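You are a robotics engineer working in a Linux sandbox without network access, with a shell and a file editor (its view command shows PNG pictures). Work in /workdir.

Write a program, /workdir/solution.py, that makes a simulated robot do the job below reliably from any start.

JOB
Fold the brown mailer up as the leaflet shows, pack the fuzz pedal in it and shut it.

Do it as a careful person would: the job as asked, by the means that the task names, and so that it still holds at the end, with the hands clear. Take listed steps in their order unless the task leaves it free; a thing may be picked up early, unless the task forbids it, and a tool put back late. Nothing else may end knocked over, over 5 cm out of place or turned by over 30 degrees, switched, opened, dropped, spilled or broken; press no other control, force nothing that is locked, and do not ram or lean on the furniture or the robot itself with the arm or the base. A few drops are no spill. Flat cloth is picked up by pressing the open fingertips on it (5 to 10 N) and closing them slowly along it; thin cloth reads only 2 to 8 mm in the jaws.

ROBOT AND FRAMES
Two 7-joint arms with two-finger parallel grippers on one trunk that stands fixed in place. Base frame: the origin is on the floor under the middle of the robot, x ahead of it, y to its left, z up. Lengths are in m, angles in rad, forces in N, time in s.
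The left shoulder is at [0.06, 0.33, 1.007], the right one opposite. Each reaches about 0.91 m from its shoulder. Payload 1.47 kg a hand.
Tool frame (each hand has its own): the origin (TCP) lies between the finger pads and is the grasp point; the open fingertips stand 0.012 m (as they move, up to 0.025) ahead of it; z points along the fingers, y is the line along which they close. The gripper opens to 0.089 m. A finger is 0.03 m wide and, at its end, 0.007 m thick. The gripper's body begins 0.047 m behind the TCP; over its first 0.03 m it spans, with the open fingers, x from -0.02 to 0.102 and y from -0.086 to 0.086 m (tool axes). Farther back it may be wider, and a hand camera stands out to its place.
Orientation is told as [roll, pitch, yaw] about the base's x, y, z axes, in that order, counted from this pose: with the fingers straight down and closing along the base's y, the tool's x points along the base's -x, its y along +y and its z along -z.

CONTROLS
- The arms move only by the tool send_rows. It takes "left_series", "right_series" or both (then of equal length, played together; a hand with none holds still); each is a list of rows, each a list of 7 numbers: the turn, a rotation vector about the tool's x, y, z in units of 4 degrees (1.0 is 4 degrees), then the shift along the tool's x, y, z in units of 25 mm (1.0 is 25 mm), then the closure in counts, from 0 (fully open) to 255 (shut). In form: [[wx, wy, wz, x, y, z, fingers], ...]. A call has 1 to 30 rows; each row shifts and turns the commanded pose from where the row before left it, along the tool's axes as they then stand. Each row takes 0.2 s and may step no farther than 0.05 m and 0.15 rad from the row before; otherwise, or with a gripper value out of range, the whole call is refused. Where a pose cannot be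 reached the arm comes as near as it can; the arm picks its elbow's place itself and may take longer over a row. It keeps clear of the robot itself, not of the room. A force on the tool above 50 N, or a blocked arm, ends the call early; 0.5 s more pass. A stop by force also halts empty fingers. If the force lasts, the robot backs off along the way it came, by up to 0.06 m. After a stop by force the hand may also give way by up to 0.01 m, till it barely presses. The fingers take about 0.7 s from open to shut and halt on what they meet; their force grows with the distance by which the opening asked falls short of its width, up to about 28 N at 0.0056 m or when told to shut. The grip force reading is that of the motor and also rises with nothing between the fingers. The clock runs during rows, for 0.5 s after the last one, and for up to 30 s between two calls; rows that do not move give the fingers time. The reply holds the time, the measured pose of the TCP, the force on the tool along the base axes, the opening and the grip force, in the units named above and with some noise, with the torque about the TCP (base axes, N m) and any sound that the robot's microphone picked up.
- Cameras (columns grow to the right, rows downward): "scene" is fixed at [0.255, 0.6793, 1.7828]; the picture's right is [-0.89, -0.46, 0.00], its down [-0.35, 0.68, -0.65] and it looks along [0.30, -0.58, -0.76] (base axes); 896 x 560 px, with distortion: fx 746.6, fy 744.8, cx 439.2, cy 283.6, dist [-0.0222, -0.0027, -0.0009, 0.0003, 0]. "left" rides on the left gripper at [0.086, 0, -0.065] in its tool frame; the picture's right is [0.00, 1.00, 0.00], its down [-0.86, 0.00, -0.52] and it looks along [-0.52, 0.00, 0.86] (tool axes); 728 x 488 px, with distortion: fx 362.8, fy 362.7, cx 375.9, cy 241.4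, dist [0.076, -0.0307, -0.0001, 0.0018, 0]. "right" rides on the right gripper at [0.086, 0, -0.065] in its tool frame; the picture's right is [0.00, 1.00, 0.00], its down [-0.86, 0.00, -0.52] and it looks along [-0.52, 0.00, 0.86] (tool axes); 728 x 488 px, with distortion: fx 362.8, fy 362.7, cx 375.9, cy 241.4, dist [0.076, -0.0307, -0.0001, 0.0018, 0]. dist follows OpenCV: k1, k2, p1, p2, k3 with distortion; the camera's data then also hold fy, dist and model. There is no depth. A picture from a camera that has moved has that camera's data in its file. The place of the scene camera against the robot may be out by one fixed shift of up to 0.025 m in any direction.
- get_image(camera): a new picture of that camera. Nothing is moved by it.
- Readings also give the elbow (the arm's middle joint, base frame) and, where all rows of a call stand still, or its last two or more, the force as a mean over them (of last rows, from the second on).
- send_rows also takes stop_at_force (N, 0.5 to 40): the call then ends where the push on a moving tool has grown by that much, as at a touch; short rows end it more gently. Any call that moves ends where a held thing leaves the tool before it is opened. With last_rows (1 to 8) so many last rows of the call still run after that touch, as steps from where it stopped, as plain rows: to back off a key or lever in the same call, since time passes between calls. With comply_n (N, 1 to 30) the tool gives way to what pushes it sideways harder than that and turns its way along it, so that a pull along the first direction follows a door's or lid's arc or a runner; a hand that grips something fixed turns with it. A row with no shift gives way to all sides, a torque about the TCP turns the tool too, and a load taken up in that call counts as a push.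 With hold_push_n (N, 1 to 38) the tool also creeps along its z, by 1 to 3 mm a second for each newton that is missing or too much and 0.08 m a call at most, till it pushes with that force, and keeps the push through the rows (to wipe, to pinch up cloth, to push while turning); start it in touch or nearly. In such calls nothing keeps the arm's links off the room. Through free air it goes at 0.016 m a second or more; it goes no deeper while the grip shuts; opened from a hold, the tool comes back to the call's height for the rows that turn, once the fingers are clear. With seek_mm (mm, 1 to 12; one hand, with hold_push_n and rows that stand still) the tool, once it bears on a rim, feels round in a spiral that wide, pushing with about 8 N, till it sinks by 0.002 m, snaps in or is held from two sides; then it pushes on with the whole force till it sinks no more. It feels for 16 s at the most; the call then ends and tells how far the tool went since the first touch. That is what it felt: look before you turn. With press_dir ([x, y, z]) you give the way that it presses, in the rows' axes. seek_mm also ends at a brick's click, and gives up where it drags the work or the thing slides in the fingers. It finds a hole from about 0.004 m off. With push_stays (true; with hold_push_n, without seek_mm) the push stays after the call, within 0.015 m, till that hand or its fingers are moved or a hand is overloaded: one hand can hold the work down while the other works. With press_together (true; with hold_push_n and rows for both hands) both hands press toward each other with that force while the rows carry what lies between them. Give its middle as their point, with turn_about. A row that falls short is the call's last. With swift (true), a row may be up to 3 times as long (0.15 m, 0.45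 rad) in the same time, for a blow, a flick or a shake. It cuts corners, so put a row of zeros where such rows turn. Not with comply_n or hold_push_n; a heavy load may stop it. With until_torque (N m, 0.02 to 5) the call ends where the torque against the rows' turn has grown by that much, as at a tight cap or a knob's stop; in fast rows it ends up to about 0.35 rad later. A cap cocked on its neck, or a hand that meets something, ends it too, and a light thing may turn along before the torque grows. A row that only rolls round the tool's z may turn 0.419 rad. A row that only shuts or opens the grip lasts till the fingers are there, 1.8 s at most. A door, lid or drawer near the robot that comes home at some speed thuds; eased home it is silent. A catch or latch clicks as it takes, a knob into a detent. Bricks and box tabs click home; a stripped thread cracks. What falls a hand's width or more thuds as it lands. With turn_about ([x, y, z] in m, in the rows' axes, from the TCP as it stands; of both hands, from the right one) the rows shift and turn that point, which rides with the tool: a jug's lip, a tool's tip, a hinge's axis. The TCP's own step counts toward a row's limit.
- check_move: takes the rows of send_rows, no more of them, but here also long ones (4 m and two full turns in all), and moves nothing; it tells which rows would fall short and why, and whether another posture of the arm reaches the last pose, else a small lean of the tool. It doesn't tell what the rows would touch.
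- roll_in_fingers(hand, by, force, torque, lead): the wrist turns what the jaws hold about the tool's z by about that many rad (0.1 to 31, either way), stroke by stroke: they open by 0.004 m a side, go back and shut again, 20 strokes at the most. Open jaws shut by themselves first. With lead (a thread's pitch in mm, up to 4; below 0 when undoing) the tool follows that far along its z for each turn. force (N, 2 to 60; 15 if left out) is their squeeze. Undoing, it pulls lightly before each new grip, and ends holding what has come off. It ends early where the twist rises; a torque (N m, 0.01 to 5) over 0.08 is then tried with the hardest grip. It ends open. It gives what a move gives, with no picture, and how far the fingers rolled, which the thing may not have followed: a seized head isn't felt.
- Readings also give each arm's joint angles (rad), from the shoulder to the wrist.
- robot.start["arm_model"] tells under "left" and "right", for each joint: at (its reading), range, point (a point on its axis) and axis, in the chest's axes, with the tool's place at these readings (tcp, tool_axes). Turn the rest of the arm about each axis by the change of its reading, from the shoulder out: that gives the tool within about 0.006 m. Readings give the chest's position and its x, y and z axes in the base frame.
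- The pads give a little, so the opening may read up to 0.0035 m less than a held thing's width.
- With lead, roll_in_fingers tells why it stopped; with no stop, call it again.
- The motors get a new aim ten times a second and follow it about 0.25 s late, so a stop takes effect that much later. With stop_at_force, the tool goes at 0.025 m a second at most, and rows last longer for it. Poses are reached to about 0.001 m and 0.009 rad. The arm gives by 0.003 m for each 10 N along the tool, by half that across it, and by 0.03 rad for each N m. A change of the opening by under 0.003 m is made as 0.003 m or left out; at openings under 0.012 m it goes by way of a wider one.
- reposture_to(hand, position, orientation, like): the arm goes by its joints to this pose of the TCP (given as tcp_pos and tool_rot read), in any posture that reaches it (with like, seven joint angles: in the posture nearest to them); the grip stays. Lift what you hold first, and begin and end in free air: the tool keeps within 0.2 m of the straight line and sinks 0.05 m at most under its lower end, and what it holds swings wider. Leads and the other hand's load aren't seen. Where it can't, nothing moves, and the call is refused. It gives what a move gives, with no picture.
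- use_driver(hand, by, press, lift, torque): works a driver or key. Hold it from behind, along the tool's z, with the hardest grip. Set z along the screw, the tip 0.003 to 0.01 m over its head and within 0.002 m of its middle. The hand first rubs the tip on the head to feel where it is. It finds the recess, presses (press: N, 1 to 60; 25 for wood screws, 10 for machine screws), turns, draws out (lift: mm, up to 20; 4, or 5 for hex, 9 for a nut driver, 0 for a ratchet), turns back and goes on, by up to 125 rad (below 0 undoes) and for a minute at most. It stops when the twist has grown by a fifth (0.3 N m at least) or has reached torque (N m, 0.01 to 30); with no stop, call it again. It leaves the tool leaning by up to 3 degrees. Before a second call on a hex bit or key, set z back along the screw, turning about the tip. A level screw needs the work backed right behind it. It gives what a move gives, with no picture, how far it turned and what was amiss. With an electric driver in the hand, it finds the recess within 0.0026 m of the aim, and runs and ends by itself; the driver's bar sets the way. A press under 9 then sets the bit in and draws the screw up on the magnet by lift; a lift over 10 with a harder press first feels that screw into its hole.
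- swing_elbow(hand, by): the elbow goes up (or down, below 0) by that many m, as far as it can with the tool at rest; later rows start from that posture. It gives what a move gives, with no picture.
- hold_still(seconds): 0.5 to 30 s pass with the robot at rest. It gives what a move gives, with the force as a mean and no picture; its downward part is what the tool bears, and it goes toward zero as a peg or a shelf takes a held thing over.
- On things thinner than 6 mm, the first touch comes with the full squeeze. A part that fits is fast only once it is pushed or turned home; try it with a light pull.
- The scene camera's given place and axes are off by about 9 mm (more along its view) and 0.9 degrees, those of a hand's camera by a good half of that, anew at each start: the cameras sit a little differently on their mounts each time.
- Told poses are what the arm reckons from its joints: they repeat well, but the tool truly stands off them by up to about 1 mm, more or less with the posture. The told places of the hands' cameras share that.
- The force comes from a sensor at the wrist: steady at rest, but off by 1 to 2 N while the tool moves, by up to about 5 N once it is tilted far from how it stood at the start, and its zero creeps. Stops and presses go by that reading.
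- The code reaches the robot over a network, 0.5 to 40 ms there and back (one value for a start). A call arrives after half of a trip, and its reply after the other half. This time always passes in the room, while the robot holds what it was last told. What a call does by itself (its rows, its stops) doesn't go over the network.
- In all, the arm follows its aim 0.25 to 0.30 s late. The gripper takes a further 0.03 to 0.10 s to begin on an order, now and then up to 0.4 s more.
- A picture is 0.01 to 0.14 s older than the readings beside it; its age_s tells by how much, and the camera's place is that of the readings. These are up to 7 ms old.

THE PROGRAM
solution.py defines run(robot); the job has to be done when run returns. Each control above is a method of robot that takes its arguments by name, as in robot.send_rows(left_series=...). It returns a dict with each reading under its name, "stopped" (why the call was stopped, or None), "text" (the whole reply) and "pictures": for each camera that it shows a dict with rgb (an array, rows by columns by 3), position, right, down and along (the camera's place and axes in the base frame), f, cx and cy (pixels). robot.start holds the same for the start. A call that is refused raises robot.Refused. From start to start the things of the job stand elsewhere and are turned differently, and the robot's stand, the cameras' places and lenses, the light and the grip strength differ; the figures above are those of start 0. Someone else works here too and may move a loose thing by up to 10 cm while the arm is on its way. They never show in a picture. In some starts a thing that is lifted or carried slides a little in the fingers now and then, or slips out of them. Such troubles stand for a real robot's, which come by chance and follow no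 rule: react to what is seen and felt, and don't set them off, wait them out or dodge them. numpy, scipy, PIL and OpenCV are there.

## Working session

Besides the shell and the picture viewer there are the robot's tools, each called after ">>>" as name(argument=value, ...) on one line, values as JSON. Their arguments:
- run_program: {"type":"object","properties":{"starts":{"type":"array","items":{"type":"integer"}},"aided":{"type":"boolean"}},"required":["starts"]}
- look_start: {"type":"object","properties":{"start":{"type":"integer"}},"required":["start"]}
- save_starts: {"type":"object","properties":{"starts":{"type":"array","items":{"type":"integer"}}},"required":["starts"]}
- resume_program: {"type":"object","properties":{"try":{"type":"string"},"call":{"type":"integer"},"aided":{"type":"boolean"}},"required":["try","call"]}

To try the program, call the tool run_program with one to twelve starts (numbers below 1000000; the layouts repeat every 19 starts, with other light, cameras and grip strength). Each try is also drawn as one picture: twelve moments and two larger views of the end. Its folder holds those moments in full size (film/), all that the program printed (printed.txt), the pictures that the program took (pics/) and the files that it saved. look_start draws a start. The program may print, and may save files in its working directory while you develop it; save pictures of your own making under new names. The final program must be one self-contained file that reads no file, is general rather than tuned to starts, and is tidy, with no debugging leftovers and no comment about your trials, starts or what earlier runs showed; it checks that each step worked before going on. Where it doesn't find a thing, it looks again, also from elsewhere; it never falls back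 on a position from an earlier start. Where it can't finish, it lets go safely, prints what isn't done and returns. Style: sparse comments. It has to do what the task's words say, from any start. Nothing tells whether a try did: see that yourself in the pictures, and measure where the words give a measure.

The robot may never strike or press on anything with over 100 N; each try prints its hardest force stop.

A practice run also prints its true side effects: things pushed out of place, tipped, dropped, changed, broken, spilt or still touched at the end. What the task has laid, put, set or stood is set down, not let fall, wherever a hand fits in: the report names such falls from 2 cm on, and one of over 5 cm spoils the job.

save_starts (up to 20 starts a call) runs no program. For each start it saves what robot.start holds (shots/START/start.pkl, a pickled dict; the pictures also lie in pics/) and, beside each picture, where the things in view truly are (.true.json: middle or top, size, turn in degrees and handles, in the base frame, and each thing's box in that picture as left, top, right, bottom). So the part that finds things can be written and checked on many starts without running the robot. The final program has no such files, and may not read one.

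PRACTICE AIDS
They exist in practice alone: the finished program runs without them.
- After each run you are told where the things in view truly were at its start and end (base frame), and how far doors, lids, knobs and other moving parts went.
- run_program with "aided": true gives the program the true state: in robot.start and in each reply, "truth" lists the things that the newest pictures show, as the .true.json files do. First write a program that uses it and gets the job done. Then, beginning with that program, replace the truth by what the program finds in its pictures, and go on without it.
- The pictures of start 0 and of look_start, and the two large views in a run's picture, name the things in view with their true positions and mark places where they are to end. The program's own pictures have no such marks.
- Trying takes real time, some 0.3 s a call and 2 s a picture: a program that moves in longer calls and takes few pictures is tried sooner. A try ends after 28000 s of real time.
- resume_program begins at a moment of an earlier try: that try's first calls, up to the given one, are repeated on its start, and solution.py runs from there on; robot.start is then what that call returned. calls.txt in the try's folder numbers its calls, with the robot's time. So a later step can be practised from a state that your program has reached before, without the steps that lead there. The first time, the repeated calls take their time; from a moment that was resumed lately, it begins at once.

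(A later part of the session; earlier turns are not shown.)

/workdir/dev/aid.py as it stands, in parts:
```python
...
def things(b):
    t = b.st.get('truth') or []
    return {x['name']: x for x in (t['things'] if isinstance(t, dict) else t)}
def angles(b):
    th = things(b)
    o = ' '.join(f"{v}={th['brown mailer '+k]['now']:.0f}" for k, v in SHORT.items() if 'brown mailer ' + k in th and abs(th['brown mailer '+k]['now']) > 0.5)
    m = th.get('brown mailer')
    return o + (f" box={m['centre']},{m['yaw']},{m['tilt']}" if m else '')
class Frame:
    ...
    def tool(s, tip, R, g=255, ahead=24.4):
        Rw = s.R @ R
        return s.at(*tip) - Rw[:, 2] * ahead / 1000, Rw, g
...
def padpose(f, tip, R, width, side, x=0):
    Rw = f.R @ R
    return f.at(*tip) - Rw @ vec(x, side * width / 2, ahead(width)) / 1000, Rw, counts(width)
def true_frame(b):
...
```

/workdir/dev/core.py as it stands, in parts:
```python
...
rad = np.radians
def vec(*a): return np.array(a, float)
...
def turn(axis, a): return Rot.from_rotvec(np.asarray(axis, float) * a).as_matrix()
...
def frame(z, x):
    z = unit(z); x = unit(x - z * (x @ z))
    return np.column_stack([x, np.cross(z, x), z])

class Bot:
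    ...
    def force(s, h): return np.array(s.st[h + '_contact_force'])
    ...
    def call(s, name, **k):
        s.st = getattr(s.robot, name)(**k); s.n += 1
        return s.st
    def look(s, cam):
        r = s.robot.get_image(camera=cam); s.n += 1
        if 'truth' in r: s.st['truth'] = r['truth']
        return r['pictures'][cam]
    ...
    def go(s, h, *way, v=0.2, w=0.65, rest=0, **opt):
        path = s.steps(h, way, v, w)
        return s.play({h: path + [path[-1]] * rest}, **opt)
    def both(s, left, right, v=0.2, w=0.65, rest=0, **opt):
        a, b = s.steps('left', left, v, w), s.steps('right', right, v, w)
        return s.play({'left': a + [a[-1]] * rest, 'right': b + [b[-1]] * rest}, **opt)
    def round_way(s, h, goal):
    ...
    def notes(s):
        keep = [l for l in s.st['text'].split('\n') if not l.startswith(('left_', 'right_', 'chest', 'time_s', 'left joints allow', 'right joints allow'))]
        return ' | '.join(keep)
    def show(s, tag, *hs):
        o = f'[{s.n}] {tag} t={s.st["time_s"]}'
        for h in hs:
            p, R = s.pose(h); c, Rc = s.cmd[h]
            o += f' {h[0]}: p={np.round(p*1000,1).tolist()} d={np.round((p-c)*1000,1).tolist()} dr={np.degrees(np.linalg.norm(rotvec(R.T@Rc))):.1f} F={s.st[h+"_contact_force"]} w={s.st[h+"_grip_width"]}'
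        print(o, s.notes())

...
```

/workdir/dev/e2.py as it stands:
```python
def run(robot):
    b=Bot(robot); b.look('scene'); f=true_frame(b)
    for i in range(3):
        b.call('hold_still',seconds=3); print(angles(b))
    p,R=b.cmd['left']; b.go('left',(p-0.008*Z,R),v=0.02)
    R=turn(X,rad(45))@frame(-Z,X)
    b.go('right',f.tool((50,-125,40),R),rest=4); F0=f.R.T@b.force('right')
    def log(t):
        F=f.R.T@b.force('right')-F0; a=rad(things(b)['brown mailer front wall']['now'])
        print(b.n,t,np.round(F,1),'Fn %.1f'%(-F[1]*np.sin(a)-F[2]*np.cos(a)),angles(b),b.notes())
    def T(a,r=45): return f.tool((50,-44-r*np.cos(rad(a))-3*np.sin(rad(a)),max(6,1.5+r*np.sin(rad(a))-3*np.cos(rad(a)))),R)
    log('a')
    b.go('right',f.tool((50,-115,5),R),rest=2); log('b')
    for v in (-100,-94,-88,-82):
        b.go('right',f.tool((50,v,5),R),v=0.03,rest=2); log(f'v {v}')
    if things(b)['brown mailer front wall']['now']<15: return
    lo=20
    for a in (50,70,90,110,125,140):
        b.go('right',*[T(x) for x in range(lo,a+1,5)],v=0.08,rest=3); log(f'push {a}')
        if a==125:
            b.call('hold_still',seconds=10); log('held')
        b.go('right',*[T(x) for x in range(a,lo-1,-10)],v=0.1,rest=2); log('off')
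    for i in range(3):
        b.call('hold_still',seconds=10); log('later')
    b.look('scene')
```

View /workdir/dbg/f.png

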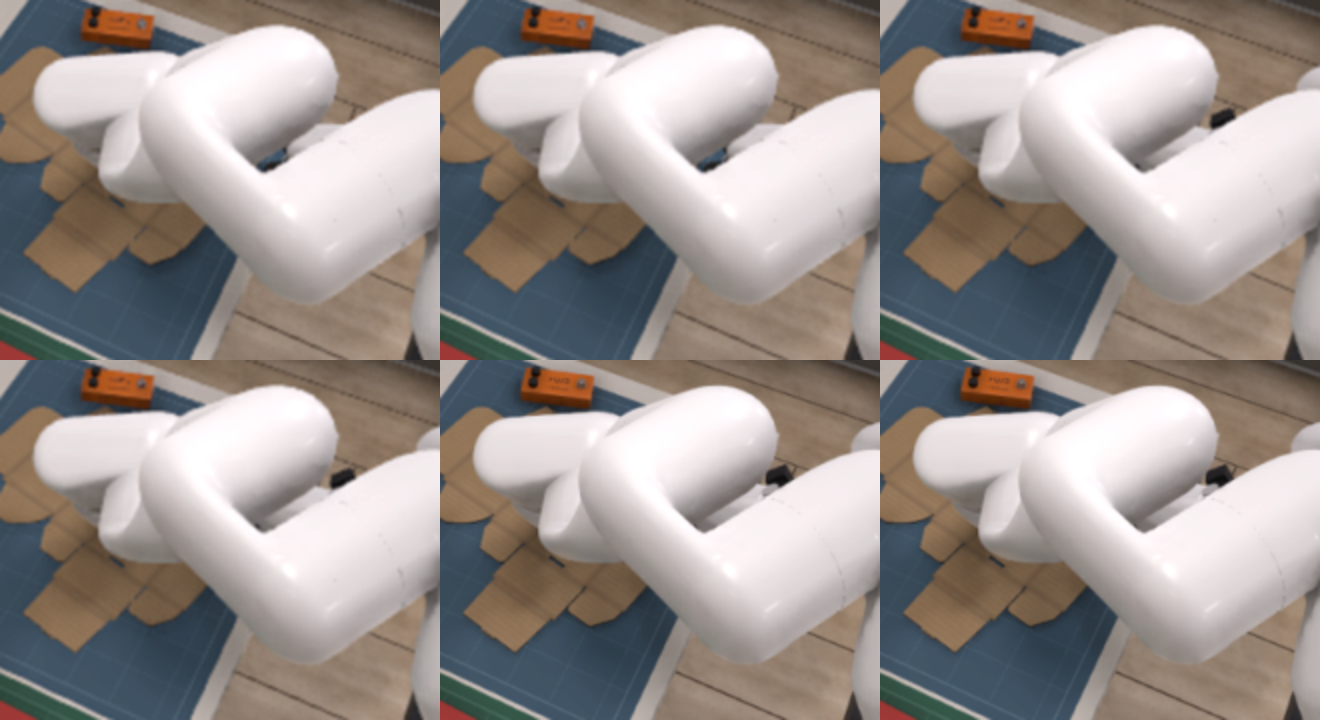

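```bash
cd /workdir; python3 - <<'EOF'
s=open('dev/e2.py').read()
s=s.replace("""    for i in range(3):
        b.call('hold_still',seconds=3); print(angles(b))
    p,R=b.cmd['left']; b.go('left',(p-0.008*Z,R),v=0.02)
""","""    p,R=b.cmd['right']; b.go('right',(p+0.03*Z-0.03*f.R[:,1],R),v=0.1); print(angles(b))
    b.go('right',(*b.cmd['right'],255),rest=3); print(angles(b))
""")
open('dev/e2.py','w').write(s)
EOF
cat dev/core.py dev/kin.py dev/aid.py dev/e2.py > solution.py
```

```text
(no output)
```

>>> resume_program(try="015_start0", call=24, aided=true)

```text
start 0: the program ran to its end; ended at 53 s after 9 calls; force stops 0; side effects: pedal mailer is still touched; pedal mailer front is still touched; picture: runs/018_start0/film.png
truly, at the start (base frame, m): brown mailer middle [0.492, -0.023, 0.732], turned -104.0 degrees; fuzz pedal middle [0.633, -0.2, 0.745], turned -163.0 degrees; brown mailer inside top [0.496, -0.024, 0.733], turned -104.0 degrees; brown mailer left front ear middle [0.447, 0.083, 0.732], turned to -0.0 degrees (shut 90.0, open 0.0); brown mailer left outer wall middle [0.518, 0.077, 0.732], turned to -0.0 degrees (shut 90.0, open 0.0); brown mailer left wall top middle [0.525, 0.107, 0.732], turned to -0.0 degrees (shut 90.0, open 0.0); brown mailer left inner wall middle [0.533, 0.136, 0.732], turned to 0.0 degrees (shut 90.0, open 0.0); brown mailer front wall middle [0.423, -0.005, 0.732], turned to -0.0 degrees (shut 90.0, open 0.0); brown mailer left back ear middle [0.583, 0.048, 0.732], turned to 0.0 degrees (shut 90.0, open 0.0); black piano key middle [0.447, 0.286, 0.744], turned -88.0 degrees; brown mailer back wall middle [0.562, -0.041, 0.732], turned to -0.1 degrees (shut 90.0, open 0.0); brown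 mailer right inner wall middle [0.452, -0.182, 0.732], turned to 0.0 degrees (shut 90.0, open 0.0); brown mailer right wall top middle [0.459, -0.153, 0.732], turned to -0.0 degrees (shut 90.0, open 0.0); brown mailer right front ear middle [0.402, -0.094, 0.732], turned to -0.0 degrees (shut 90.0, open 0.0); brown mailer left lid wing middle [0.65, 0.024, 0.732], turned to -0.0 degrees (shut 90.0, open 0.0); brown mailer right outer wall middle [0.467, -0.123, 0.732], turned to -0.0 degrees (shut 90.0, open 0.0)
truly, at the end (base frame, m): brown mailer middle [0.5, -0.025, 0.731], turned -104.0 degrees; fuzz pedal middle [0.633, -0.2, 0.745], turned -163.0 degrees; brown mailer inside top [0.504, -0.026, 0.733], turned -104.0 degrees; brown mailer right front ear middle [0.41, -0.097, 0.732], turned to 0.0 degrees (shut 90.0, open 0.0); brown mailer back wall middle [0.569, -0.042, 0.732], turned to 0.0 degrees (shut 90.0, open 0.0); brown mailer front wall middle [0.431, -0.008, 0.732], turned to 1.5 degrees (shut 90.0, open 0.0); brown mailer right back ear middle [0.546, -0.13, 0.732], turned to 0.0 degrees (shut 90.0, open 0.0); brown mailer right outer wall middle [0.475, -0.126, 0.732], turned to 0.0 degrees (shut 90.0, open 0.0); brown mailer left back ear middle [0.589, 0.047, 0.732], turned to 0.0 degrees (shut 90.0, open 0.0); brown mailer left outer wall middle [0.524, 0.075, 0.732], turned to 0.0 degrees (shut 90.0, open 0.0); brown mailer lid middle [0.637, -0.059, 0.732], turned to -0.0 degrees (shut 90.0, open 0.0); brown mailer right wall top middle [0.468, -0.156, 0.732], turned to -0.0 degrees (shut 90.0, open 0.0); brown mailer left front ear middle [0.453, 0.08, 0.732], turned to 0.0 degrees (shut 90.0, open 0.0); brown mailer left wall top middle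 [0.531, 0.105, 0.732], turned to -0.0 degrees (shut 90.0, open 0.0); brown mailer right lid wing middle [0.617, -0.14, 0.732], turned to -0.0 degrees (shut 90.0, open 0.0); brown mailer right inner wall middle [0.461, -0.185, 0.732], turned to -0.0 degrees (shut 90.0, open 0.0)
truly, parts that move: brown mailer left front ear turns from 90 (shut) to 0 (open) degrees: -0 at the start, -0 to -0 on the way, 0 at the end; brown mailer left outer wall turns from 90 (shut) to 0 (open) degrees: -0 at the start, -0 to -0 on the way, 0 at the end; brown mailer left wall top turns from 90 (shut) to 0 (open) degrees: -0 at the start, -0 to -0 on the way, -0 at the end; brown mailer left inner wall turns from 90 (shut) to 0 (open) degrees: 0 at the start, 0 to 0 on the way, 0 at the end; brown mailer front wall turns from 90 (shut) to 0 (open) degrees: -0 at the start, -0 to 20 on the way, 1.5 at the end; brown mailer left back ear turns from 90 (shut) to 0 (open) degrees: 0 at the start, 0 to 0 on the way, 0 at the end; brown mailer back wall turns from 90 (shut) to 0 (open) degrees: -0.1 at the start, -0.1 to 0 on the way, 0 at the end; brown mailer right inner wall turns from 90 (shut) to 0 (open) degrees: 0 at the start, 0 to 0 on the way, -0 at the end
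F=4 box=[0.5, -0.025, 0.731],-104.0,0
F=4 box=[0.5, -0.025, 0.731],-104.0,0
4 a [0. 0. 0.] Fn -0.0 F=4 box=[0.5, -0.025, 0.731],-104.0,0 
5 b [ 0.  -0.2  0.3] Fn -0.3 F=4 box=[0.5, -0.025, 0.731],-104.0,0 
6 v -100 [ 0.4 -0.4  1.2] Fn -1.2 F=1 box=[0.5, -0.025, 0.731],-104.0,0 
7 v -94 [-0.1 -0.1  0.7] Fn -0.7 F=1 box=[0.5, -0.025, 0.731],-104.0,0 
8 v -88 [0.8 0.3 1.2] Fn -1.2 F=1 box=[0.5, -0.025, 0.731],-104.0,0 
9 v -82 [-0.6 -0.1  1.3] Fn -1.3 F=2 box=[0.5, -0.025, 0.731],-104.0,0
```

```bash
cd /workdir; cat > dev/e2.py <<'EOF'
def run(robot):
    b=Bot(robot); b.look('scene'); f=true_frame(b)
    R0=frame(-Z,X); side=1
    RL=turn(Y,rad(-40))@frame(-Z,Y)
    def P(v,z,tilt=8,w=40): return padpose(f,(40,v,z),turn(X,rad(tilt))@R0,w,side)
    b.both(b.round_way('left',f.tool((10,20,80),RL)),b.round_way('right',(vec(0.42,-0.25,0.9),f.R@R0)))
    b.go('left',f.tool((10,20,10),RL)); b.go('left',f.tool((10,20,-12),RL),v=0.02,rest=2); b.show('press','left')
    b.look('scene'); f=true_frame(b)
    b.go('right',P(-106,60),P(-106,4),v=0.15,rest=4); F0=f.R.T@b.force('right')
    A=lambda: things(b)['brown mailer front wall']['now']
    for top in (70,90,110,130):
        f=true_frame(b)
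        b.go('right',P(-106,0.5),v=0.1,rest=2)
        if A()<8:
            b.go('right',P(-86,0.5),v=0.015,rest=1); r=41.5
            b.go('right',*[P(-44-r*np.cos(rad(a)),0.5+(r+5)*np.sin(rad(a))) for a in range(5,51,5)],v=0.02)
        else:
            b.go('right',*[P(-44-45*np.cos(rad(a)),0.5+40*np.sin(rad(a))) for a in range(5,51,5)],v=0.04)
        f=true_frame(b)
        T=lambda a: P(-44-43*np.cos(rad(a))-1.5,1.5+43*np.sin(rad(a)),8+max(0,a-70)*0.3)
        b.go('right',*[T(a) for a in range(60,top+1,10)],v=0.04,rest=3)
        F=f.R.T@b.force('right')-F0; a=rad(A()); o=[f'top {A()} Fn {-F[1]*np.sin(a)-F[2]*np.cos(a):.1f}']
        p,R=b.cmd['right']
        b.go('right',(p+0.07*Z-0.02*f.R[:,1],R),v=0.15); o.append(A())
        b.call('hold_still',seconds=1); o.append(A())
        b.call('hold_still',seconds=5); o.append(A())
        b.go('right',b.cmd['right'],rest=5); o.append(A())
        b.go('right',P(-115,100)); o.append(A())
        b.go('right',P(-115,10)); o.append(A())
        print(b.n,o,b.notes())
EOF
cat dev/core.py dev/kin.py dev/aid.py dev/e2.py > solution.py
```

```text
(no output)
```

>>> resume_program(try="004_start0", call=1, aided=true)

```text
start 0: the program ran to its end; ended at 106 s after 47 calls; force stops 0; side effects: pedal mailer is still touched; picture: runs/019_start0/film.png
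truly, at the start (base frame, m): brown mailer middle [0.492, -0.023, 0.732], turned -104.0 degrees; fuzz pedal middle [0.633, -0.2, 0.745], turned -163.0 degrees; brown mailer inside top [0.496, -0.024, 0.733], turned -104.0 degrees; brown mailer left front ear middle [0.447, 0.083, 0.732], turned to -0.0 degrees (shut 90.0, open 0.0); brown mailer left outer wall middle [0.518, 0.077, 0.732], turned to -0.0 degrees (shut 90.0, open 0.0); brown mailer left wall top middle [0.525, 0.107, 0.732], turned to -0.0 degrees (shut 90.0, open 0.0); brown mailer left inner wall middle [0.533, 0.136, 0.732], turned to 0.0 degrees (shut 90.0, open 0.0); brown mailer front wall middle [0.423, -0.005, 0.732], turned to -0.0 degrees (shut 90.0, open 0.0); brown mailer left back ear middle [0.583, 0.048, 0.732], turned to 0.0 degrees (shut 90.0, open 0.0); black piano key middle [0.447, 0.286, 0.744], turned -88.0 degrees; brown mailer back wall middle [0.562, -0.041, 0.732], turned to -0.1 degrees (shut 90.0, open 0.0); brown mailer right inner wall middle [0.452, -0.182, 0.732], turned to 0.0 degrees (shut 90.0, open 0.0); brown mailer right wall top middle [0.459, -0.153, 0.732], turned to -0.0 degrees (shut 90.0, open 0.0); brown mailer right front ear middle [0.402, -0.094, 0.732], turned to -0.0 degrees (shut 90.0, open 0.0); brown mailer left lid wing middle [0.65, 0.024, 0.732], turned to -0.0 degrees (shut 90.0, open 0.0); brown mailer right outer wall middle [0.467, -0.123, 0.732], turned to -0.0 degrees (shut 90.0, open 0.0)
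truly, at the end (base frame, m): brown mailer middle [0.496, -0.026, 0.731], turned -104.0 degrees; fuzz pedal middle [0.633, -0.2, 0.745], turned -163.0 degrees; brown mailer inside top [0.5, -0.027, 0.733], turned -104.0 degrees; brown mailer back wall middle [0.566, -0.044, 0.731], turned to 0.0 degrees (shut 90.0, open 0.0); brown mailer front wall middle [0.427, -0.008, 0.731], turned to -0.0 degrees (shut 90.0, open 0.0); brown mailer right front ear middle [0.406, -0.097, 0.732], turned to 0.0 degrees (shut 90.0, open 0.0); brown mailer left back ear middle [0.587, 0.045, 0.732], turned to 0.1 degrees (shut 90.0, open 0.0); brown mailer left outer wall middle [0.522, 0.074, 0.732], turned to 0.1 degrees (shut 90.0, open 0.0); brown mailer right back ear middle [0.541, -0.132, 0.732], turned to 0.0 degrees (shut 90.0, open 0.0); brown mailer right outer wall middle [0.47, -0.126, 0.732], turned to 0.0 degrees (shut 90.0, open 0.0); brown mailer lid middle [0.633, -0.061, 0.732], turned to -0.0 degrees (shut 90.0, open 0.0); brown mailer left front ear middle [0.452, 0.08, 0.732], turned to 0.0 degrees (shut 90.0, open 0.0); brown mailer left wall top middle [0.53, 0.104, 0.732], turned to -0.0 degrees (shut 90.0, open 0.0); brown mailer right wall top middle [0.463, -0.156, 0.732], turned to -0.0 degrees (shut 90.0, open 0.0); brown mailer left lid wing middle [0.654, 0.02, 0.732], turned to 0.0 degrees (shut 90.0, open 0.0); brown mailer right lid wing middle [0.612, -0.143, 0.732], turned to -0.0 degrees (shut 90.0, open 0.0)
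truly, parts that move: brown mailer left front ear turns from 90 (shut) to 0 (open) degrees: -0 at the start, -0 to -0 on the way, 0 at the end; brown mailer left outer wall turns from 90 (shut) to 0 (open) degrees: -0 at the start, -0 to 0.1 on the way, 0.1 at the end; brown mailer left wall top turns from 90 (shut) to 0 (open) degrees: -0 at the start, -0 to -0 on the way, -0 at the end; brown mailer left inner wall turns from 90 (shut) to 0 (open) degrees: 0 at the start, 0 to 0 on the way, 0 at the end; brown mailer front wall turns from 90 (shut) to 0 (open) degrees: -0 at the start, -0 to -0 on the way, -0 at the end; brown mailer left back ear turns from 90 (shut) to 0 (open) degrees: 0 at the start, 0 to 0.1 on the way, 0.1 at the end; brown mailer back wall turns from 90 (shut) to 0 (open) degrees: -0.1 at the start, -0.1 to 0.1 on the way, 0 at the end; brown mailer right inner wall turns from 90 (shut) to 0 (open) degrees: 0 at the start, 0 to 0 on the way, -0 at the end
[5] press t=15.1 l: p=[515.9, -24.6, 753.4] d=[2.9, -2.0, 16.7] dr=0.9 F=[-8.9, 6.7, 29.2] w=0.0 
17 ['top -0.0 Fn -0.1', -0.0, -0.0, -0.0, -0.0, -0.0, -0.0] 
27 ['top -0.0 Fn 0.1', -0.0, -0.0, -0.0, -0.0, -0.0, -0.0] 
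37 ['top -0.0 Fn 0.1', -0.0, -0.0, -0.0, -0.0, -0.0, -0.0] 
47 ['top -0.0 Fn 0.4', -0.0, -0.0, -0.0, -0.0, -0.0, -0.0]
```

```bash
cd /workdir; cat > dev/e2.py <<'EOF'
def run(robot):
    b=Bot(robot); b.look('scene'); f=true_frame(b)
    R0=frame(-Z,X); side=1
    RL=turn(Y,rad(-40))@frame(-Z,Y)
    def P(v,z,tilt=30,w=45): return padpose(f,(40,v,z),turn(X,rad(tilt))@R0,w,side)
    b.both(b.round_way('left',f.tool((0,20,80),RL)),b.round_way('right',(vec(0.45,-0.25,0.9),f.R@R0)))
    for i in range(5):
        f=true_frame(b); d=f.o[0]-0.385
        if d<0.008: break
        b.go('left',f.tool((0,20,15),RL)); b.go('left',f.tool((0,20,0),RL),v=0.03)
        p,R=b.cmd['left']; b.go('left',(p-min(0.06,d*1.3)*X,R),v=0.05); b.go('left',(b.cmd['left'][0]+0.015*Z,R))
        print(angles(b),b.notes())
    b.look('scene'); f=true_frame(b)
    b.go('left',f.tool((0,25,15),RL)); b.go('left',f.tool((0,25,-7),RL),v=0.02,rest=2); b.show('press','left')
    f=true_frame(b)
    b.go('right',P(-60,120,10),P(-120,60),P(-120,-15),v=0.15,rest=4); F0=f.R.T@b.force('right'); b.show('below','right')
    A=lambda: things(b)['brown mailer front wall']['now']
    for top in (30,50,70,90,110,130):
        f=true_frame(b)
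        T=lambda a: P(-44-43*np.cos(rad(a))-1.5,1.5+43*np.sin(rad(a))-max(0,20-max(0,a)/2))
        b.go('right',*[T(a) for a in range(0,top+1,10)],v=0.05,rest=3)
        F=f.R.T@b.force('right')-F0; a=rad(A()); o=[f'top {A()} Fn {-F[1]*np.sin(a)-F[2]*np.cos(a):.1f}',b.notes()]
        b.go('right',*[T(a) for a in range(top,-1,-10)],P(-120,-15),v=0.1); o.append(A())
        b.call('hold_still',seconds=3); o.append(A())
        b.go('right',P(-135,-15),P(-120,-15),v=0.02); o.append(A())
        print(b.n,o,b.notes())
    b.look('scene')
EOF
cat dev/core.py dev/kin.py dev/aid.py dev/e2.py > solution.py
```

```text
(no output)
```

>>> resume_program(try="004_start0", call=1, aided=true)

```text
start 0: the program ran to its end; ended at 109 s after 44 calls; force stops 0; side effects: pedal mailer is still touched; pedal mailer front is still touched; picture: runs/020_start0/film.png
truly, at the start (base frame, m): brown mailer middle [0.492, -0.023, 0.732], turned -104.0 degrees; fuzz pedal middle [0.633, -0.2, 0.745], turned -163.0 degrees; brown mailer inside top [0.496, -0.024, 0.733], turned -104.0 degrees; brown mailer left front ear middle [0.447, 0.083, 0.732], turned to -0.0 degrees (shut 90.0, open 0.0); brown mailer left outer wall middle [0.518, 0.077, 0.732], turned to -0.0 degrees (shut 90.0, open 0.0); brown mailer left wall top middle [0.525, 0.107, 0.732], turned to -0.0 degrees (shut 90.0, open 0.0); brown mailer left inner wall middle [0.533, 0.136, 0.732], turned to 0.0 degrees (shut 90.0, open 0.0); brown mailer front wall middle [0.423, -0.005, 0.732], turned to -0.0 degrees (shut 90.0, open 0.0); brown mailer left back ear middle [0.583, 0.048, 0.732], turned to 0.0 degrees (shut 90.0, open 0.0); black piano key middle [0.447, 0.286, 0.744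], turned -88.0 degrees; brown mailer back wall middle [0.562, -0.041, 0.732], turned to -0.1 degrees (shut 90.0, open 0.0); brown mailer right inner wall middle [0.452, -0.182, 0.732], turned to 0.0 degrees (shut 90.0, open 0.0); brown mailer right wall top middle [0.459, -0.153, 0.732], turned to -0.0 degrees (shut 90.0, open 0.0); brown mailer right front ear middle [0.402, -0.094, 0.732], turned to -0.0 degrees (shut 90.0, open 0.0); brown mailer left lid wing middle [0.65, 0.024, 0.732], turned to -0.0 degrees (shut 90.0, open 0.0); brown mailer right outer wall middle [0.467, -0.123, 0.732], turned to -0.0 degrees (shut 90.0, open 0.0)
truly, at the end (base frame, m): brown mailer middle [0.391, -0.032, 0.731], turned -100.0 degrees; fuzz pedal middle [0.633, -0.2, 0.745], turned -163.0 degrees; brown mailer inside top [0.395, -0.033, 0.733], turned -100.0 degrees; brown mailer back wall middle [0.462, -0.045, 0.732], turned to 0.2 degrees (shut 90.0, open 0.0); brown mailer front wall middle [0.322, -0.02, 0.736], turned to 9.5 degrees (shut 90.0, open 0.0); brown mailer right front ear middle [0.307, -0.11, 0.736], turned to 0.0 degrees (shut 90.0, open 0.0); brown mailer left back ear middle [0.476, 0.045, 0.732], turned to 0.2 degrees (shut 90.0, open 0.0); brown mailer left outer wall middle [0.41, 0.07, 0.732], turned to 0.5 degrees (shut 90.0, open 0.0); brown mailer right back ear middle [0.444, -0.134, 0.732], turned to 0.1 degrees (shut 90.0, open 0.0); brown mailer lid middle [0.53, -0.057, 0.732], turned to -0.1 degrees (shut 90.0, open 0.0); brown mailer right outer wall middle [0.373, -0.134, 0.732], turned to 0.2 degrees (shut 90.0, open 0.0); brown mailer left wall top middle [0.415, 0.1, 0.732], turned to 0.0 degrees (shut 90.0, open 0.0); brown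 mailer left front ear middle [0.339, 0.07, 0.736], turned to 0.0 degrees (shut 90.0, open 0.0); brown mailer left lid wing middle [0.545, 0.025, 0.732], turned to 0.0 degrees (shut 90.0, open 0.0); brown mailer right wall top middle [0.367, -0.164, 0.732], turned to -0.0 degrees (shut 90.0, open 0.0); brown mailer right lid wing middle [0.515, -0.14, 0.732], turned to 0.1 degrees (shut 90.0, open 0.0)
truly, parts that move: brown mailer left front ear turns from 90 (shut) to 0 (open) degrees: -0 at the start, -0 to -0 on the way, 0 at the end; brown mailer left outer wall turns from 90 (shut) to 0 (open) degrees: -0 at the start, -0 to 0.6 on the way, 0.5 at the end; brown mailer left wall top turns from 90 (shut) to 0 (open) degrees: -0 at the start, -0 to -0 on the way, 0 at the end; brown mailer left inner wall turns from 90 (shut) to 0 (open) degrees: 0 at the start, 0 to 0 on the way, 0 at the end; brown mailer front wall turns from 90 (shut) to 0 (open) degrees: -0 at the start, -0 to 127.3 on the way, 9.5 at the end; brown mailer left back ear turns from 90 (shut) to 0 (open) degrees: 0 at the start, 0 to 0.2 on the way, 0.2 at the end; brown mailer back wall turns from 90 (shut) to 0 (open) degrees: -0.1 at the start, -0.1 to 2.1 on the way, 0.2 at the end; brown mailer right inner wall turns from 90 (shut) to 0 (open) degrees: 0 at the start, 0 to 0 on the way, -0 at the end
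 box=[0.454, -0.026, 0.732],-102.0,0 
 box=[0.416, -0.029, 0.732],-100.0,0 
 box=[0.39, -0.03, 0.732],-99.0,0 
[18] press t=28.0 l: p=[419.2, -20.2, 753.3] d=[1.9, -1.9, 11.6] dr=0.6 F=[-6.1, 4.7, 21.7] w=0.0 
[19] below t=32.4 r: p=[274.0, -52.1, 748.3] d=[0.0, 0.6, 1.6] dr=0.2 F=[0.3, -0.3, -0.4] w=0.0452 
23 ['top 27.5 Fn 3.7', '', 10.8, 10.8, 8.2] 
27 ['top 49.0 Fn 3.6', '', 11.5, 11.4, 11.6] 
31 ['top 67.6 Fn 3.6', '', 11.7, 11.8, 11.8] 
35 ['top 87.2 Fn 3.2', '', 11.3, 11.2, 7.5] 
39 ['top 106.6 Fn 2.9', '', 10.8, 10.7, 10.8] 
43 ['top 127.3 Fn 2.6', '', 10.6, 10.6, 9.5]
```

```bash
cd /workdir && cat dev/core.py dev/kin.py dev/aid.py dev/e2.py dev/vis.py && ls runs dbg
```

```text
import numpy as np, cv2, time, pickle
from scipy.spatial.transform import Rotation as Rot
from scipy.optimize import least_squares

DOWN = np.diag([-1., 1., -1.])
HANDS = ('left', 'right')
X, Y, Z = np.eye(3)
rad = np.radians

def vec(*a): return np.array(a, float)
def unit(v): return np.asarray(v, float) / np.linalg.norm(v)
def turn(axis, a): return Rot.from_rotvec(np.asarray(axis, float) * a).as_matrix()
def rotvec(R): return Rot.from_matrix(R).as_rotvec()
def rot_of(rpy): return Rot.from_euler('xyz', rpy).as_matrix() @ DOWN
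def rpy_of(R): return Rot.from_matrix(R @ DOWN).as_euler('xyz')
def frame(z, x):
    z = unit(z); x = unit(x - z * (x @ z))
    return np.column_stack([x, np.cross(z, x), z])

class Bot:
    def __init__(s, robot):
        s.robot = robot; s.st = robot.start; s.n = 0
        s.cmd = {}; s.grip = {}
        m = s.st.get('arm_model') or pickle.load(open('/workdir/shots/0/start.pkl', 'rb'))['arm_model']
        s.arm = {h: Arm(m[h], np.array(s.st['chest position'])) for h in HANDS}
        for h in HANDS:
            s.sync(h); w = s.st[h + '_grip_width']
            s.grip[h] = 0 if w > 0.085 else 255 if w < 0.004 else 255 * (1 - w / 0.089)
    def pose(s, h): return np.array(s.st[h + '_tcp_pos']), rot_of(s.st[h + '_tool_rot'])
    def force(s, h): return np.array(s.st[h + '_contact_force'])
    def sync(s, h): s.cmd[h] = s.pose(h)
    def call(s, name, **k):
        s.st = getattr(s.robot, name)(**k); s.n += 1
        return s.st
    def look(s, cam):
        r = s.robot.get_image(camera=cam); s.n += 1
        if 'truth' in r: s.st['truth'] = r['truth']
        return r['pictures'][cam]
    def steps(s, h, way, v=0.2, w=0.65):
        p0, R0 = s.cmd[h]; g0 = s.grip[h]; out = []
        for pt in way:
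            p, R = pt[0], pt[1]; g = pt[2] if len(pt) > 2 and pt[2] is not None else g0
            rv = rotvec(R0.T @ R)
            n = int(max(np.linalg.norm(p - p0) / (0.2 * v), np.linalg.norm(rv) / (0.2 * w)) - 1e-6) + 1
            out += [(p0 + (p - p0) * i / n, R0 @ turn(rv, i / n), g0 + (g - g0) * i / n) for i in range(1, n + 1)]
            p0, R0, g0 = p, R, g
        return out
    def play(s, paths, **opt):
        n = max(len(p) for p in paths.values())
        paths = {h: list(p) + [p[-1]] * (n - len(p)) for h, p in paths.items()}
        for a in range(0, n, 30):
            args = {}
            for h, path in paths.items():
                p0, R0 = s.cmd[h]; rows = []
                for p, R, g in path[a:a + 30]:
                    rows.append([float(x) for x in (*(rotvec(R0.T @ R) / rad(4)), *(R0.T @ (p - p0) / 0.025), np.clip(g, 0, 255))])
                    p0, R0 = p, R
                args[h + '_series'] = rows; s.cmd[h] = (p0, R0); s.grip[h] = g
            s.call('send_rows', **args, **opt)
            if s.st['stopped'] or 'short by' in s.st['text']:
                for h in paths: s.sync(h)
                return s.st['stopped'] or 'short'
    def go(s, h, *way, v=0.2, w=0.65, rest=0, **opt):
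        path = s.steps(h, way, v, w)
        return s.play({h: path + [path[-1]] * rest}, **opt)
    def both(s, left, right, v=0.2, w=0.65, rest=0, **opt):
        a, b = s.steps('left', left, v, w), s.steps('right', right, v, w)
        return s.play({'left': a + [a[-1]] * rest, 'right': b + [b[-1]] * rest}, **opt)
    def round_way(s, h, goal):
        p0, R0 = s.cmd[h]; p, R = goal[:2]; best = None
        d = Rot.from_matrix(R @ R0.T).as_quat()
        twist = (2 * np.arctan2(d[2], d[3]) + np.pi) % (2 * np.pi) - np.pi
        for a in (twist, twist - np.sign(twist) * 2 * np.pi):
            n = int(abs(a) / 0.4) + 2; rv = rotvec(R0.T @ turn(Z, -a) @ R)
            way = [(p0 + (p - p0) * t, turn(Z, a * t) @ R0 @ turn(rv, t), *goal[2:]) for t in np.arange(1, n + 1) / n]
            q = s.st[h + '_joint angles']
            for w in way: q = s.arm[h].ik(w[0], w[1], q, 8)[0]
            if best is None or abs(q[6]) < best[0]: best = abs(q[6]), way
        return best[1]
    def notes(s):
        keep = [l for l in s.st['text'].split('\n') if not l.startswith(('left_', 'right_', 'chest', 'time_s', 'left joints allow', 'right joints allow'))]
        return ' | '.join(keep)
    def show(s, tag, *hs):
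        o = f'[{s.n}] {tag} t={s.st["time_s"]}'
        for h in hs:
            p, R = s.pose(h); c, Rc = s.cmd[h]
            o += f' {h[0]}: p={np.round(p*1000,1).tolist()} d={np.round((p-c)*1000,1).tolist()} dr={np.degrees(np.linalg.norm(rotvec(R.T@Rc))):.1f} F={s.st[h+"_contact_force"]} w={s.st[h+"_grip_width"]}'
        print(o, s.notes())

def cam_pose(pos, look, up):
    """tool pose that puts the hand camera at pos, looking along look, picture-down along up"""
    Rc = frame(look, np.cross(up, look))
    C = np.column_stack([[0, 1, 0], unit([-0.8559, 0, -0.5171]), unit([-0.5171, 0, 0.8559])])
    R = Rc @ C.T
    return pos - R @ vec(0.086, 0, -0.065), R

def rodrigues(k, a):
    K = np.array([[0, -k[2], k[1]], [k[2], 0, -k[0]], [-k[1], k[0], 0]])
    return np.eye(3) + np.sin(a) * K + (1 - np.cos(a)) * K @ K

class Arm:
    def __init__(s, model, chest):
        s.at = np.array(model['at']); s.range = np.array(model['range'])
        s.point = np.array(model['point']) + chest; s.axis = np.array([unit(a) for a in model['axis']])
        s.tcp = np.array(model['tcp']) + chest; s.R = Rot.from_matrix(np.array(model['tool_axes']).T).as_matrix()
    def fk(s, q):
        R, t, P, A = np.eye(3), np.zeros(3), [], []
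        for a, p, d in zip(s.axis, s.point, q - s.at):
            P.append(R @ p + t); A.append(R @ a)
            Ri = rodrigues(a, d); t = t + R @ (p - Ri @ p); R = R @ Ri
        return R @ s.tcp + t, R @ s.R, np.array(P), np.array(A)
    def ik(s, p, R, q, n=30, lift=0.0):
        q = np.array(q, float)
        for i in range(n):
            p0, R0, P, A = s.fk(q)
            e = np.r_[p - p0, 0.3 * rotvec(R @ R0.T)]
            J = np.vstack([np.cross(A, p0 - P).T, 0.3 * A.T])
            Ji = J.T @ np.linalg.inv(J @ J.T + 1e-4 * np.eye(6))
            dq = Ji @ e
            if lift and i < n - 8:
                up = np.r_[np.cross(A[:3], P[3] - P[:3])[:, 2], np.zeros(4)]
                dq += lift * (up - Ji @ (J @ up))
            elif np.abs(e).max() < 1e-5: break
            q += dq * min(1, 0.3 / (np.abs(dq).max() + 1e-9))
            q[:6] = np.clip(q[:6], s.range[:6, 0], s.range[:6, 1])
        return q, np.abs(e).max()
SHORT = {'front wall':'F','back wall':'B','lid':'L','tuck flap':'T','left lid wing':'lW','right lid wing':'rW','left front ear':'lF','right front ear':'rF','left back ear':'lB','right back ear':'rB','left outer wall':'lO','right outer wall':'rO','left wall top':'lT','right wall top':'rT','left inner wall':'lI','right inner wall':'rI'}
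def things(b):
    t = b.st.get('truth') or []
    return {x['name']: x for x in (t['things'] if isinstance(t, dict) else t)}
def angles(b):
    th = things(b)
    o = ' '.join(f"{v}={th['brown mailer '+k]['now']:.0f}" for k, v in SHORT.items() if 'brown mailer ' + k in th and abs(th['brown mailer '+k]['now']) > 0.5)
    m = th.get('brown mailer')
    return o + (f" box={m['centre']},{m['yaw']},{m['tilt']}" if m else '')
class Frame:
    def __init__(s, o, yaw):
        s.o = np.asarray(o, float); s.yaw = yaw; s.R = turn(Z, yaw)
    def at(s, u, v, w): return s.o + s.R @ vec(u, v, w) / 1000
    def tool(s, tip, R, g=255, ahead=24.4):
        Rw = s.R @ R
        return s.at(*tip) - Rw[:, 2] * ahead / 1000, Rw, g
def ahead(width):
    return 12.3 + np.sqrt(55.0 ** 2 - (width / 2 - 9.0) ** 2) - 42.04
def counts(width): return 255 * (1 - width / 88.9)
def padpose(f, tip, R, width, side, x=0):
    Rw = f.R @ R
    return f.at(*tip) - Rw @ vec(x, side * width / 2, ahead(width)) / 1000, Rw, counts(width)
def true_frame(b):
    th = things(b); pts, loc = [], []
    known = {'left inner wall': ('pivot', -137.2, 0), 'right inner wall': ('pivot', 137.2, 0), 'left wall top': ('pivot', -131, 0), 'right wall top': ('pivot', 131, 0),
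             'left outer wall': ('pivot', -75.5, 0), 'right outer wall': ('pivot', 75.5, 0), 'front wall': ('pivot', 0, -44), 'back wall': ('pivot', 0, 44)}
    m = th['brown mailer']; pts.append(m['centre'][:2]); loc.append((0, 0))
    for k, (key, u, v) in known.items():
        t = th.get('brown mailer ' + k)
        side = k.split()[0]
        if t is None: continue
        if abs(u) > 100 and (abs(th.get(f'brown mailer {side} outer wall', {'now': 9})['now']) > 3): continue
        pts.append(t[key][:2]); loc.append((u / 1000, v / 1000))
    pts, loc = np.array(pts), np.array(loc); a, c = pts - pts.mean(0), loc - loc.mean(0)
    yaw = np.arctan2((c[:, 0] * a[:, 1] - c[:, 1] * a[:, 0]).sum(), (a * c).sum()) if len(pts) > 3 else rad(m['yaw'])
    o = pts.mean(0) - turn(Z, yaw)[:2, :2] @ loc.mean(0)
    return Frame((*o, 0.73), yaw)
def run(robot):
    b=Bot(robot); b.look('scene'); f=true_frame(b)
    R0=frame(-Z,X); side=1
    RL=turn(Y,rad(-40))@frame(-Z,Y)
    def P(v,z,tilt=30,w=45): return padpose(f,(40,v,z),turn(X,rad(tilt))@R0,w,side)
    b.both(b.round_way('left',f.tool((0,20,80),RL)),b.round_way('right',(vec(0.45,-0.25,0.9),f.R@R0)))
    for i in range(5):
        f=true_frame(b); d=f.o[0]-0.385
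        if d<0.008: break
        b.go('left',f.tool((0,20,15),RL)); b.go('left',f.tool((0,20,0),RL),v=0.03)
        p,R=b.cmd['left']; b.go('left',(p-min(0.06,d*1.3)*X,R),v=0.05); b.go('left',(b.cmd['left'][0]+0.015*Z,R))
        print(angles(b),b.notes())
    b.look('scene'); f=true_frame(b)
    b.go('left',f.tool((0,25,15),RL)); b.go('left',f.tool((0,25,-7),RL),v=0.02,rest=2); b.show('press','left')
    f=true_frame(b)
    b.go('right',P(-60,120,10),P(-120,60),P(-120,-15),v=0.15,rest=4); F0=f.R.T@b.force('right'); b.show('below','right')
    A=lambda: things(b)['brown mailer front wall']['now']
    for top in (30,50,70,90,110,130):
        f=true_frame(b)
        T=lambda a: P(-44-43*np.cos(rad(a))-1.5,1.5+43*np.sin(rad(a))-max(0,20-max(0,a)/2))
        b.go('right',*[T(a) for a in range(0,top+1,10)],v=0.05,rest=3)
        F=f.R.T@b.force('right')-F0; a=rad(A()); o=[f'top {A()} Fn {-F[1]*np.sin(a)-F[2]*np.cos(a):.1f}',b.notes()]
        b.go('right',*[T(a) for a in range(top,-1,-10)],P(-120,-15),v=0.1); o.append(A())
        b.call('hold_still',seconds=3); o.append(A())
        b.go('right',P(-135,-15),P(-120,-15),v=0.02); o.append(A())
        print(b.n,o,b.notes())
    b.look('scene')
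import numpy as np, cv2
def project(pic,P):
    P=np.asarray(P,float); d=P-pic['position']
    z=d@pic['along']; x=d@pic['right']/z; y=d@pic['down']/z
    k1,k2,p1,p2,k3=pic['dist']; r2=x*x+y*y; s=1+r2*(k1+r2*(k2+r2*k3))
    u=x*s+2*p1*x*y+p2*(r2+2*x*x); v=y*s+p1*(r2+2*y*y)+2*p2*x*y
    return np.stack([pic['f']*u+pic['cx'],pic['fy']*v+pic['cy']],-1)
def ortho(pic,o,ax,ay,xs,ys):
    G=o+xs[None,:,None]*ax+ys[:,None,None]*ay
    uv=project(pic,G).astype(np.float32)
    return cv2.remap(np.ascontiguousarray(pic['rgb'][...,::-1]),uv[...,0],uv[...,1],cv2.INTER_CUBIC)
def grid(im,xs,ys,step=0.02,col=(0,255,255)):
    im=im.copy(); ov=im.copy()
    for k in range(-30,30):
        i=np.argmin(abs(xs-k*step))
        if abs(xs[i]-k*step)<4e-4: cv2.line(ov,(i,0),(i,len(ys)),col,1); cv2.putText(im,str(round(k*step*1000)),(i+2,12),0,0.4,col,1)
        i=np.argmin(abs(ys-k*step))
        if abs(ys[i]-k*step)<4e-4: cv2.line(ov,(0,i),(len(xs),i),col,1); cv2.putText(im,str(round(k*step*1000)),(2,i-2),0,0.4,col,1)
    return cv2.addWeighted(im,0.8,ov,0.2,0)
dbg:
all_scene.png
f.png
g.png
l004.png
l006.png
l008.png
o.png

runs:
002_start0
003_start0
004_start0
005_start0
006_start0
007_start0
008_start0
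009_start0
010_start0
011_start0
012_start0
013_start0
014_start0
015_start0
016_start0
017_start0
018_start0
019_start0
020_start0
```

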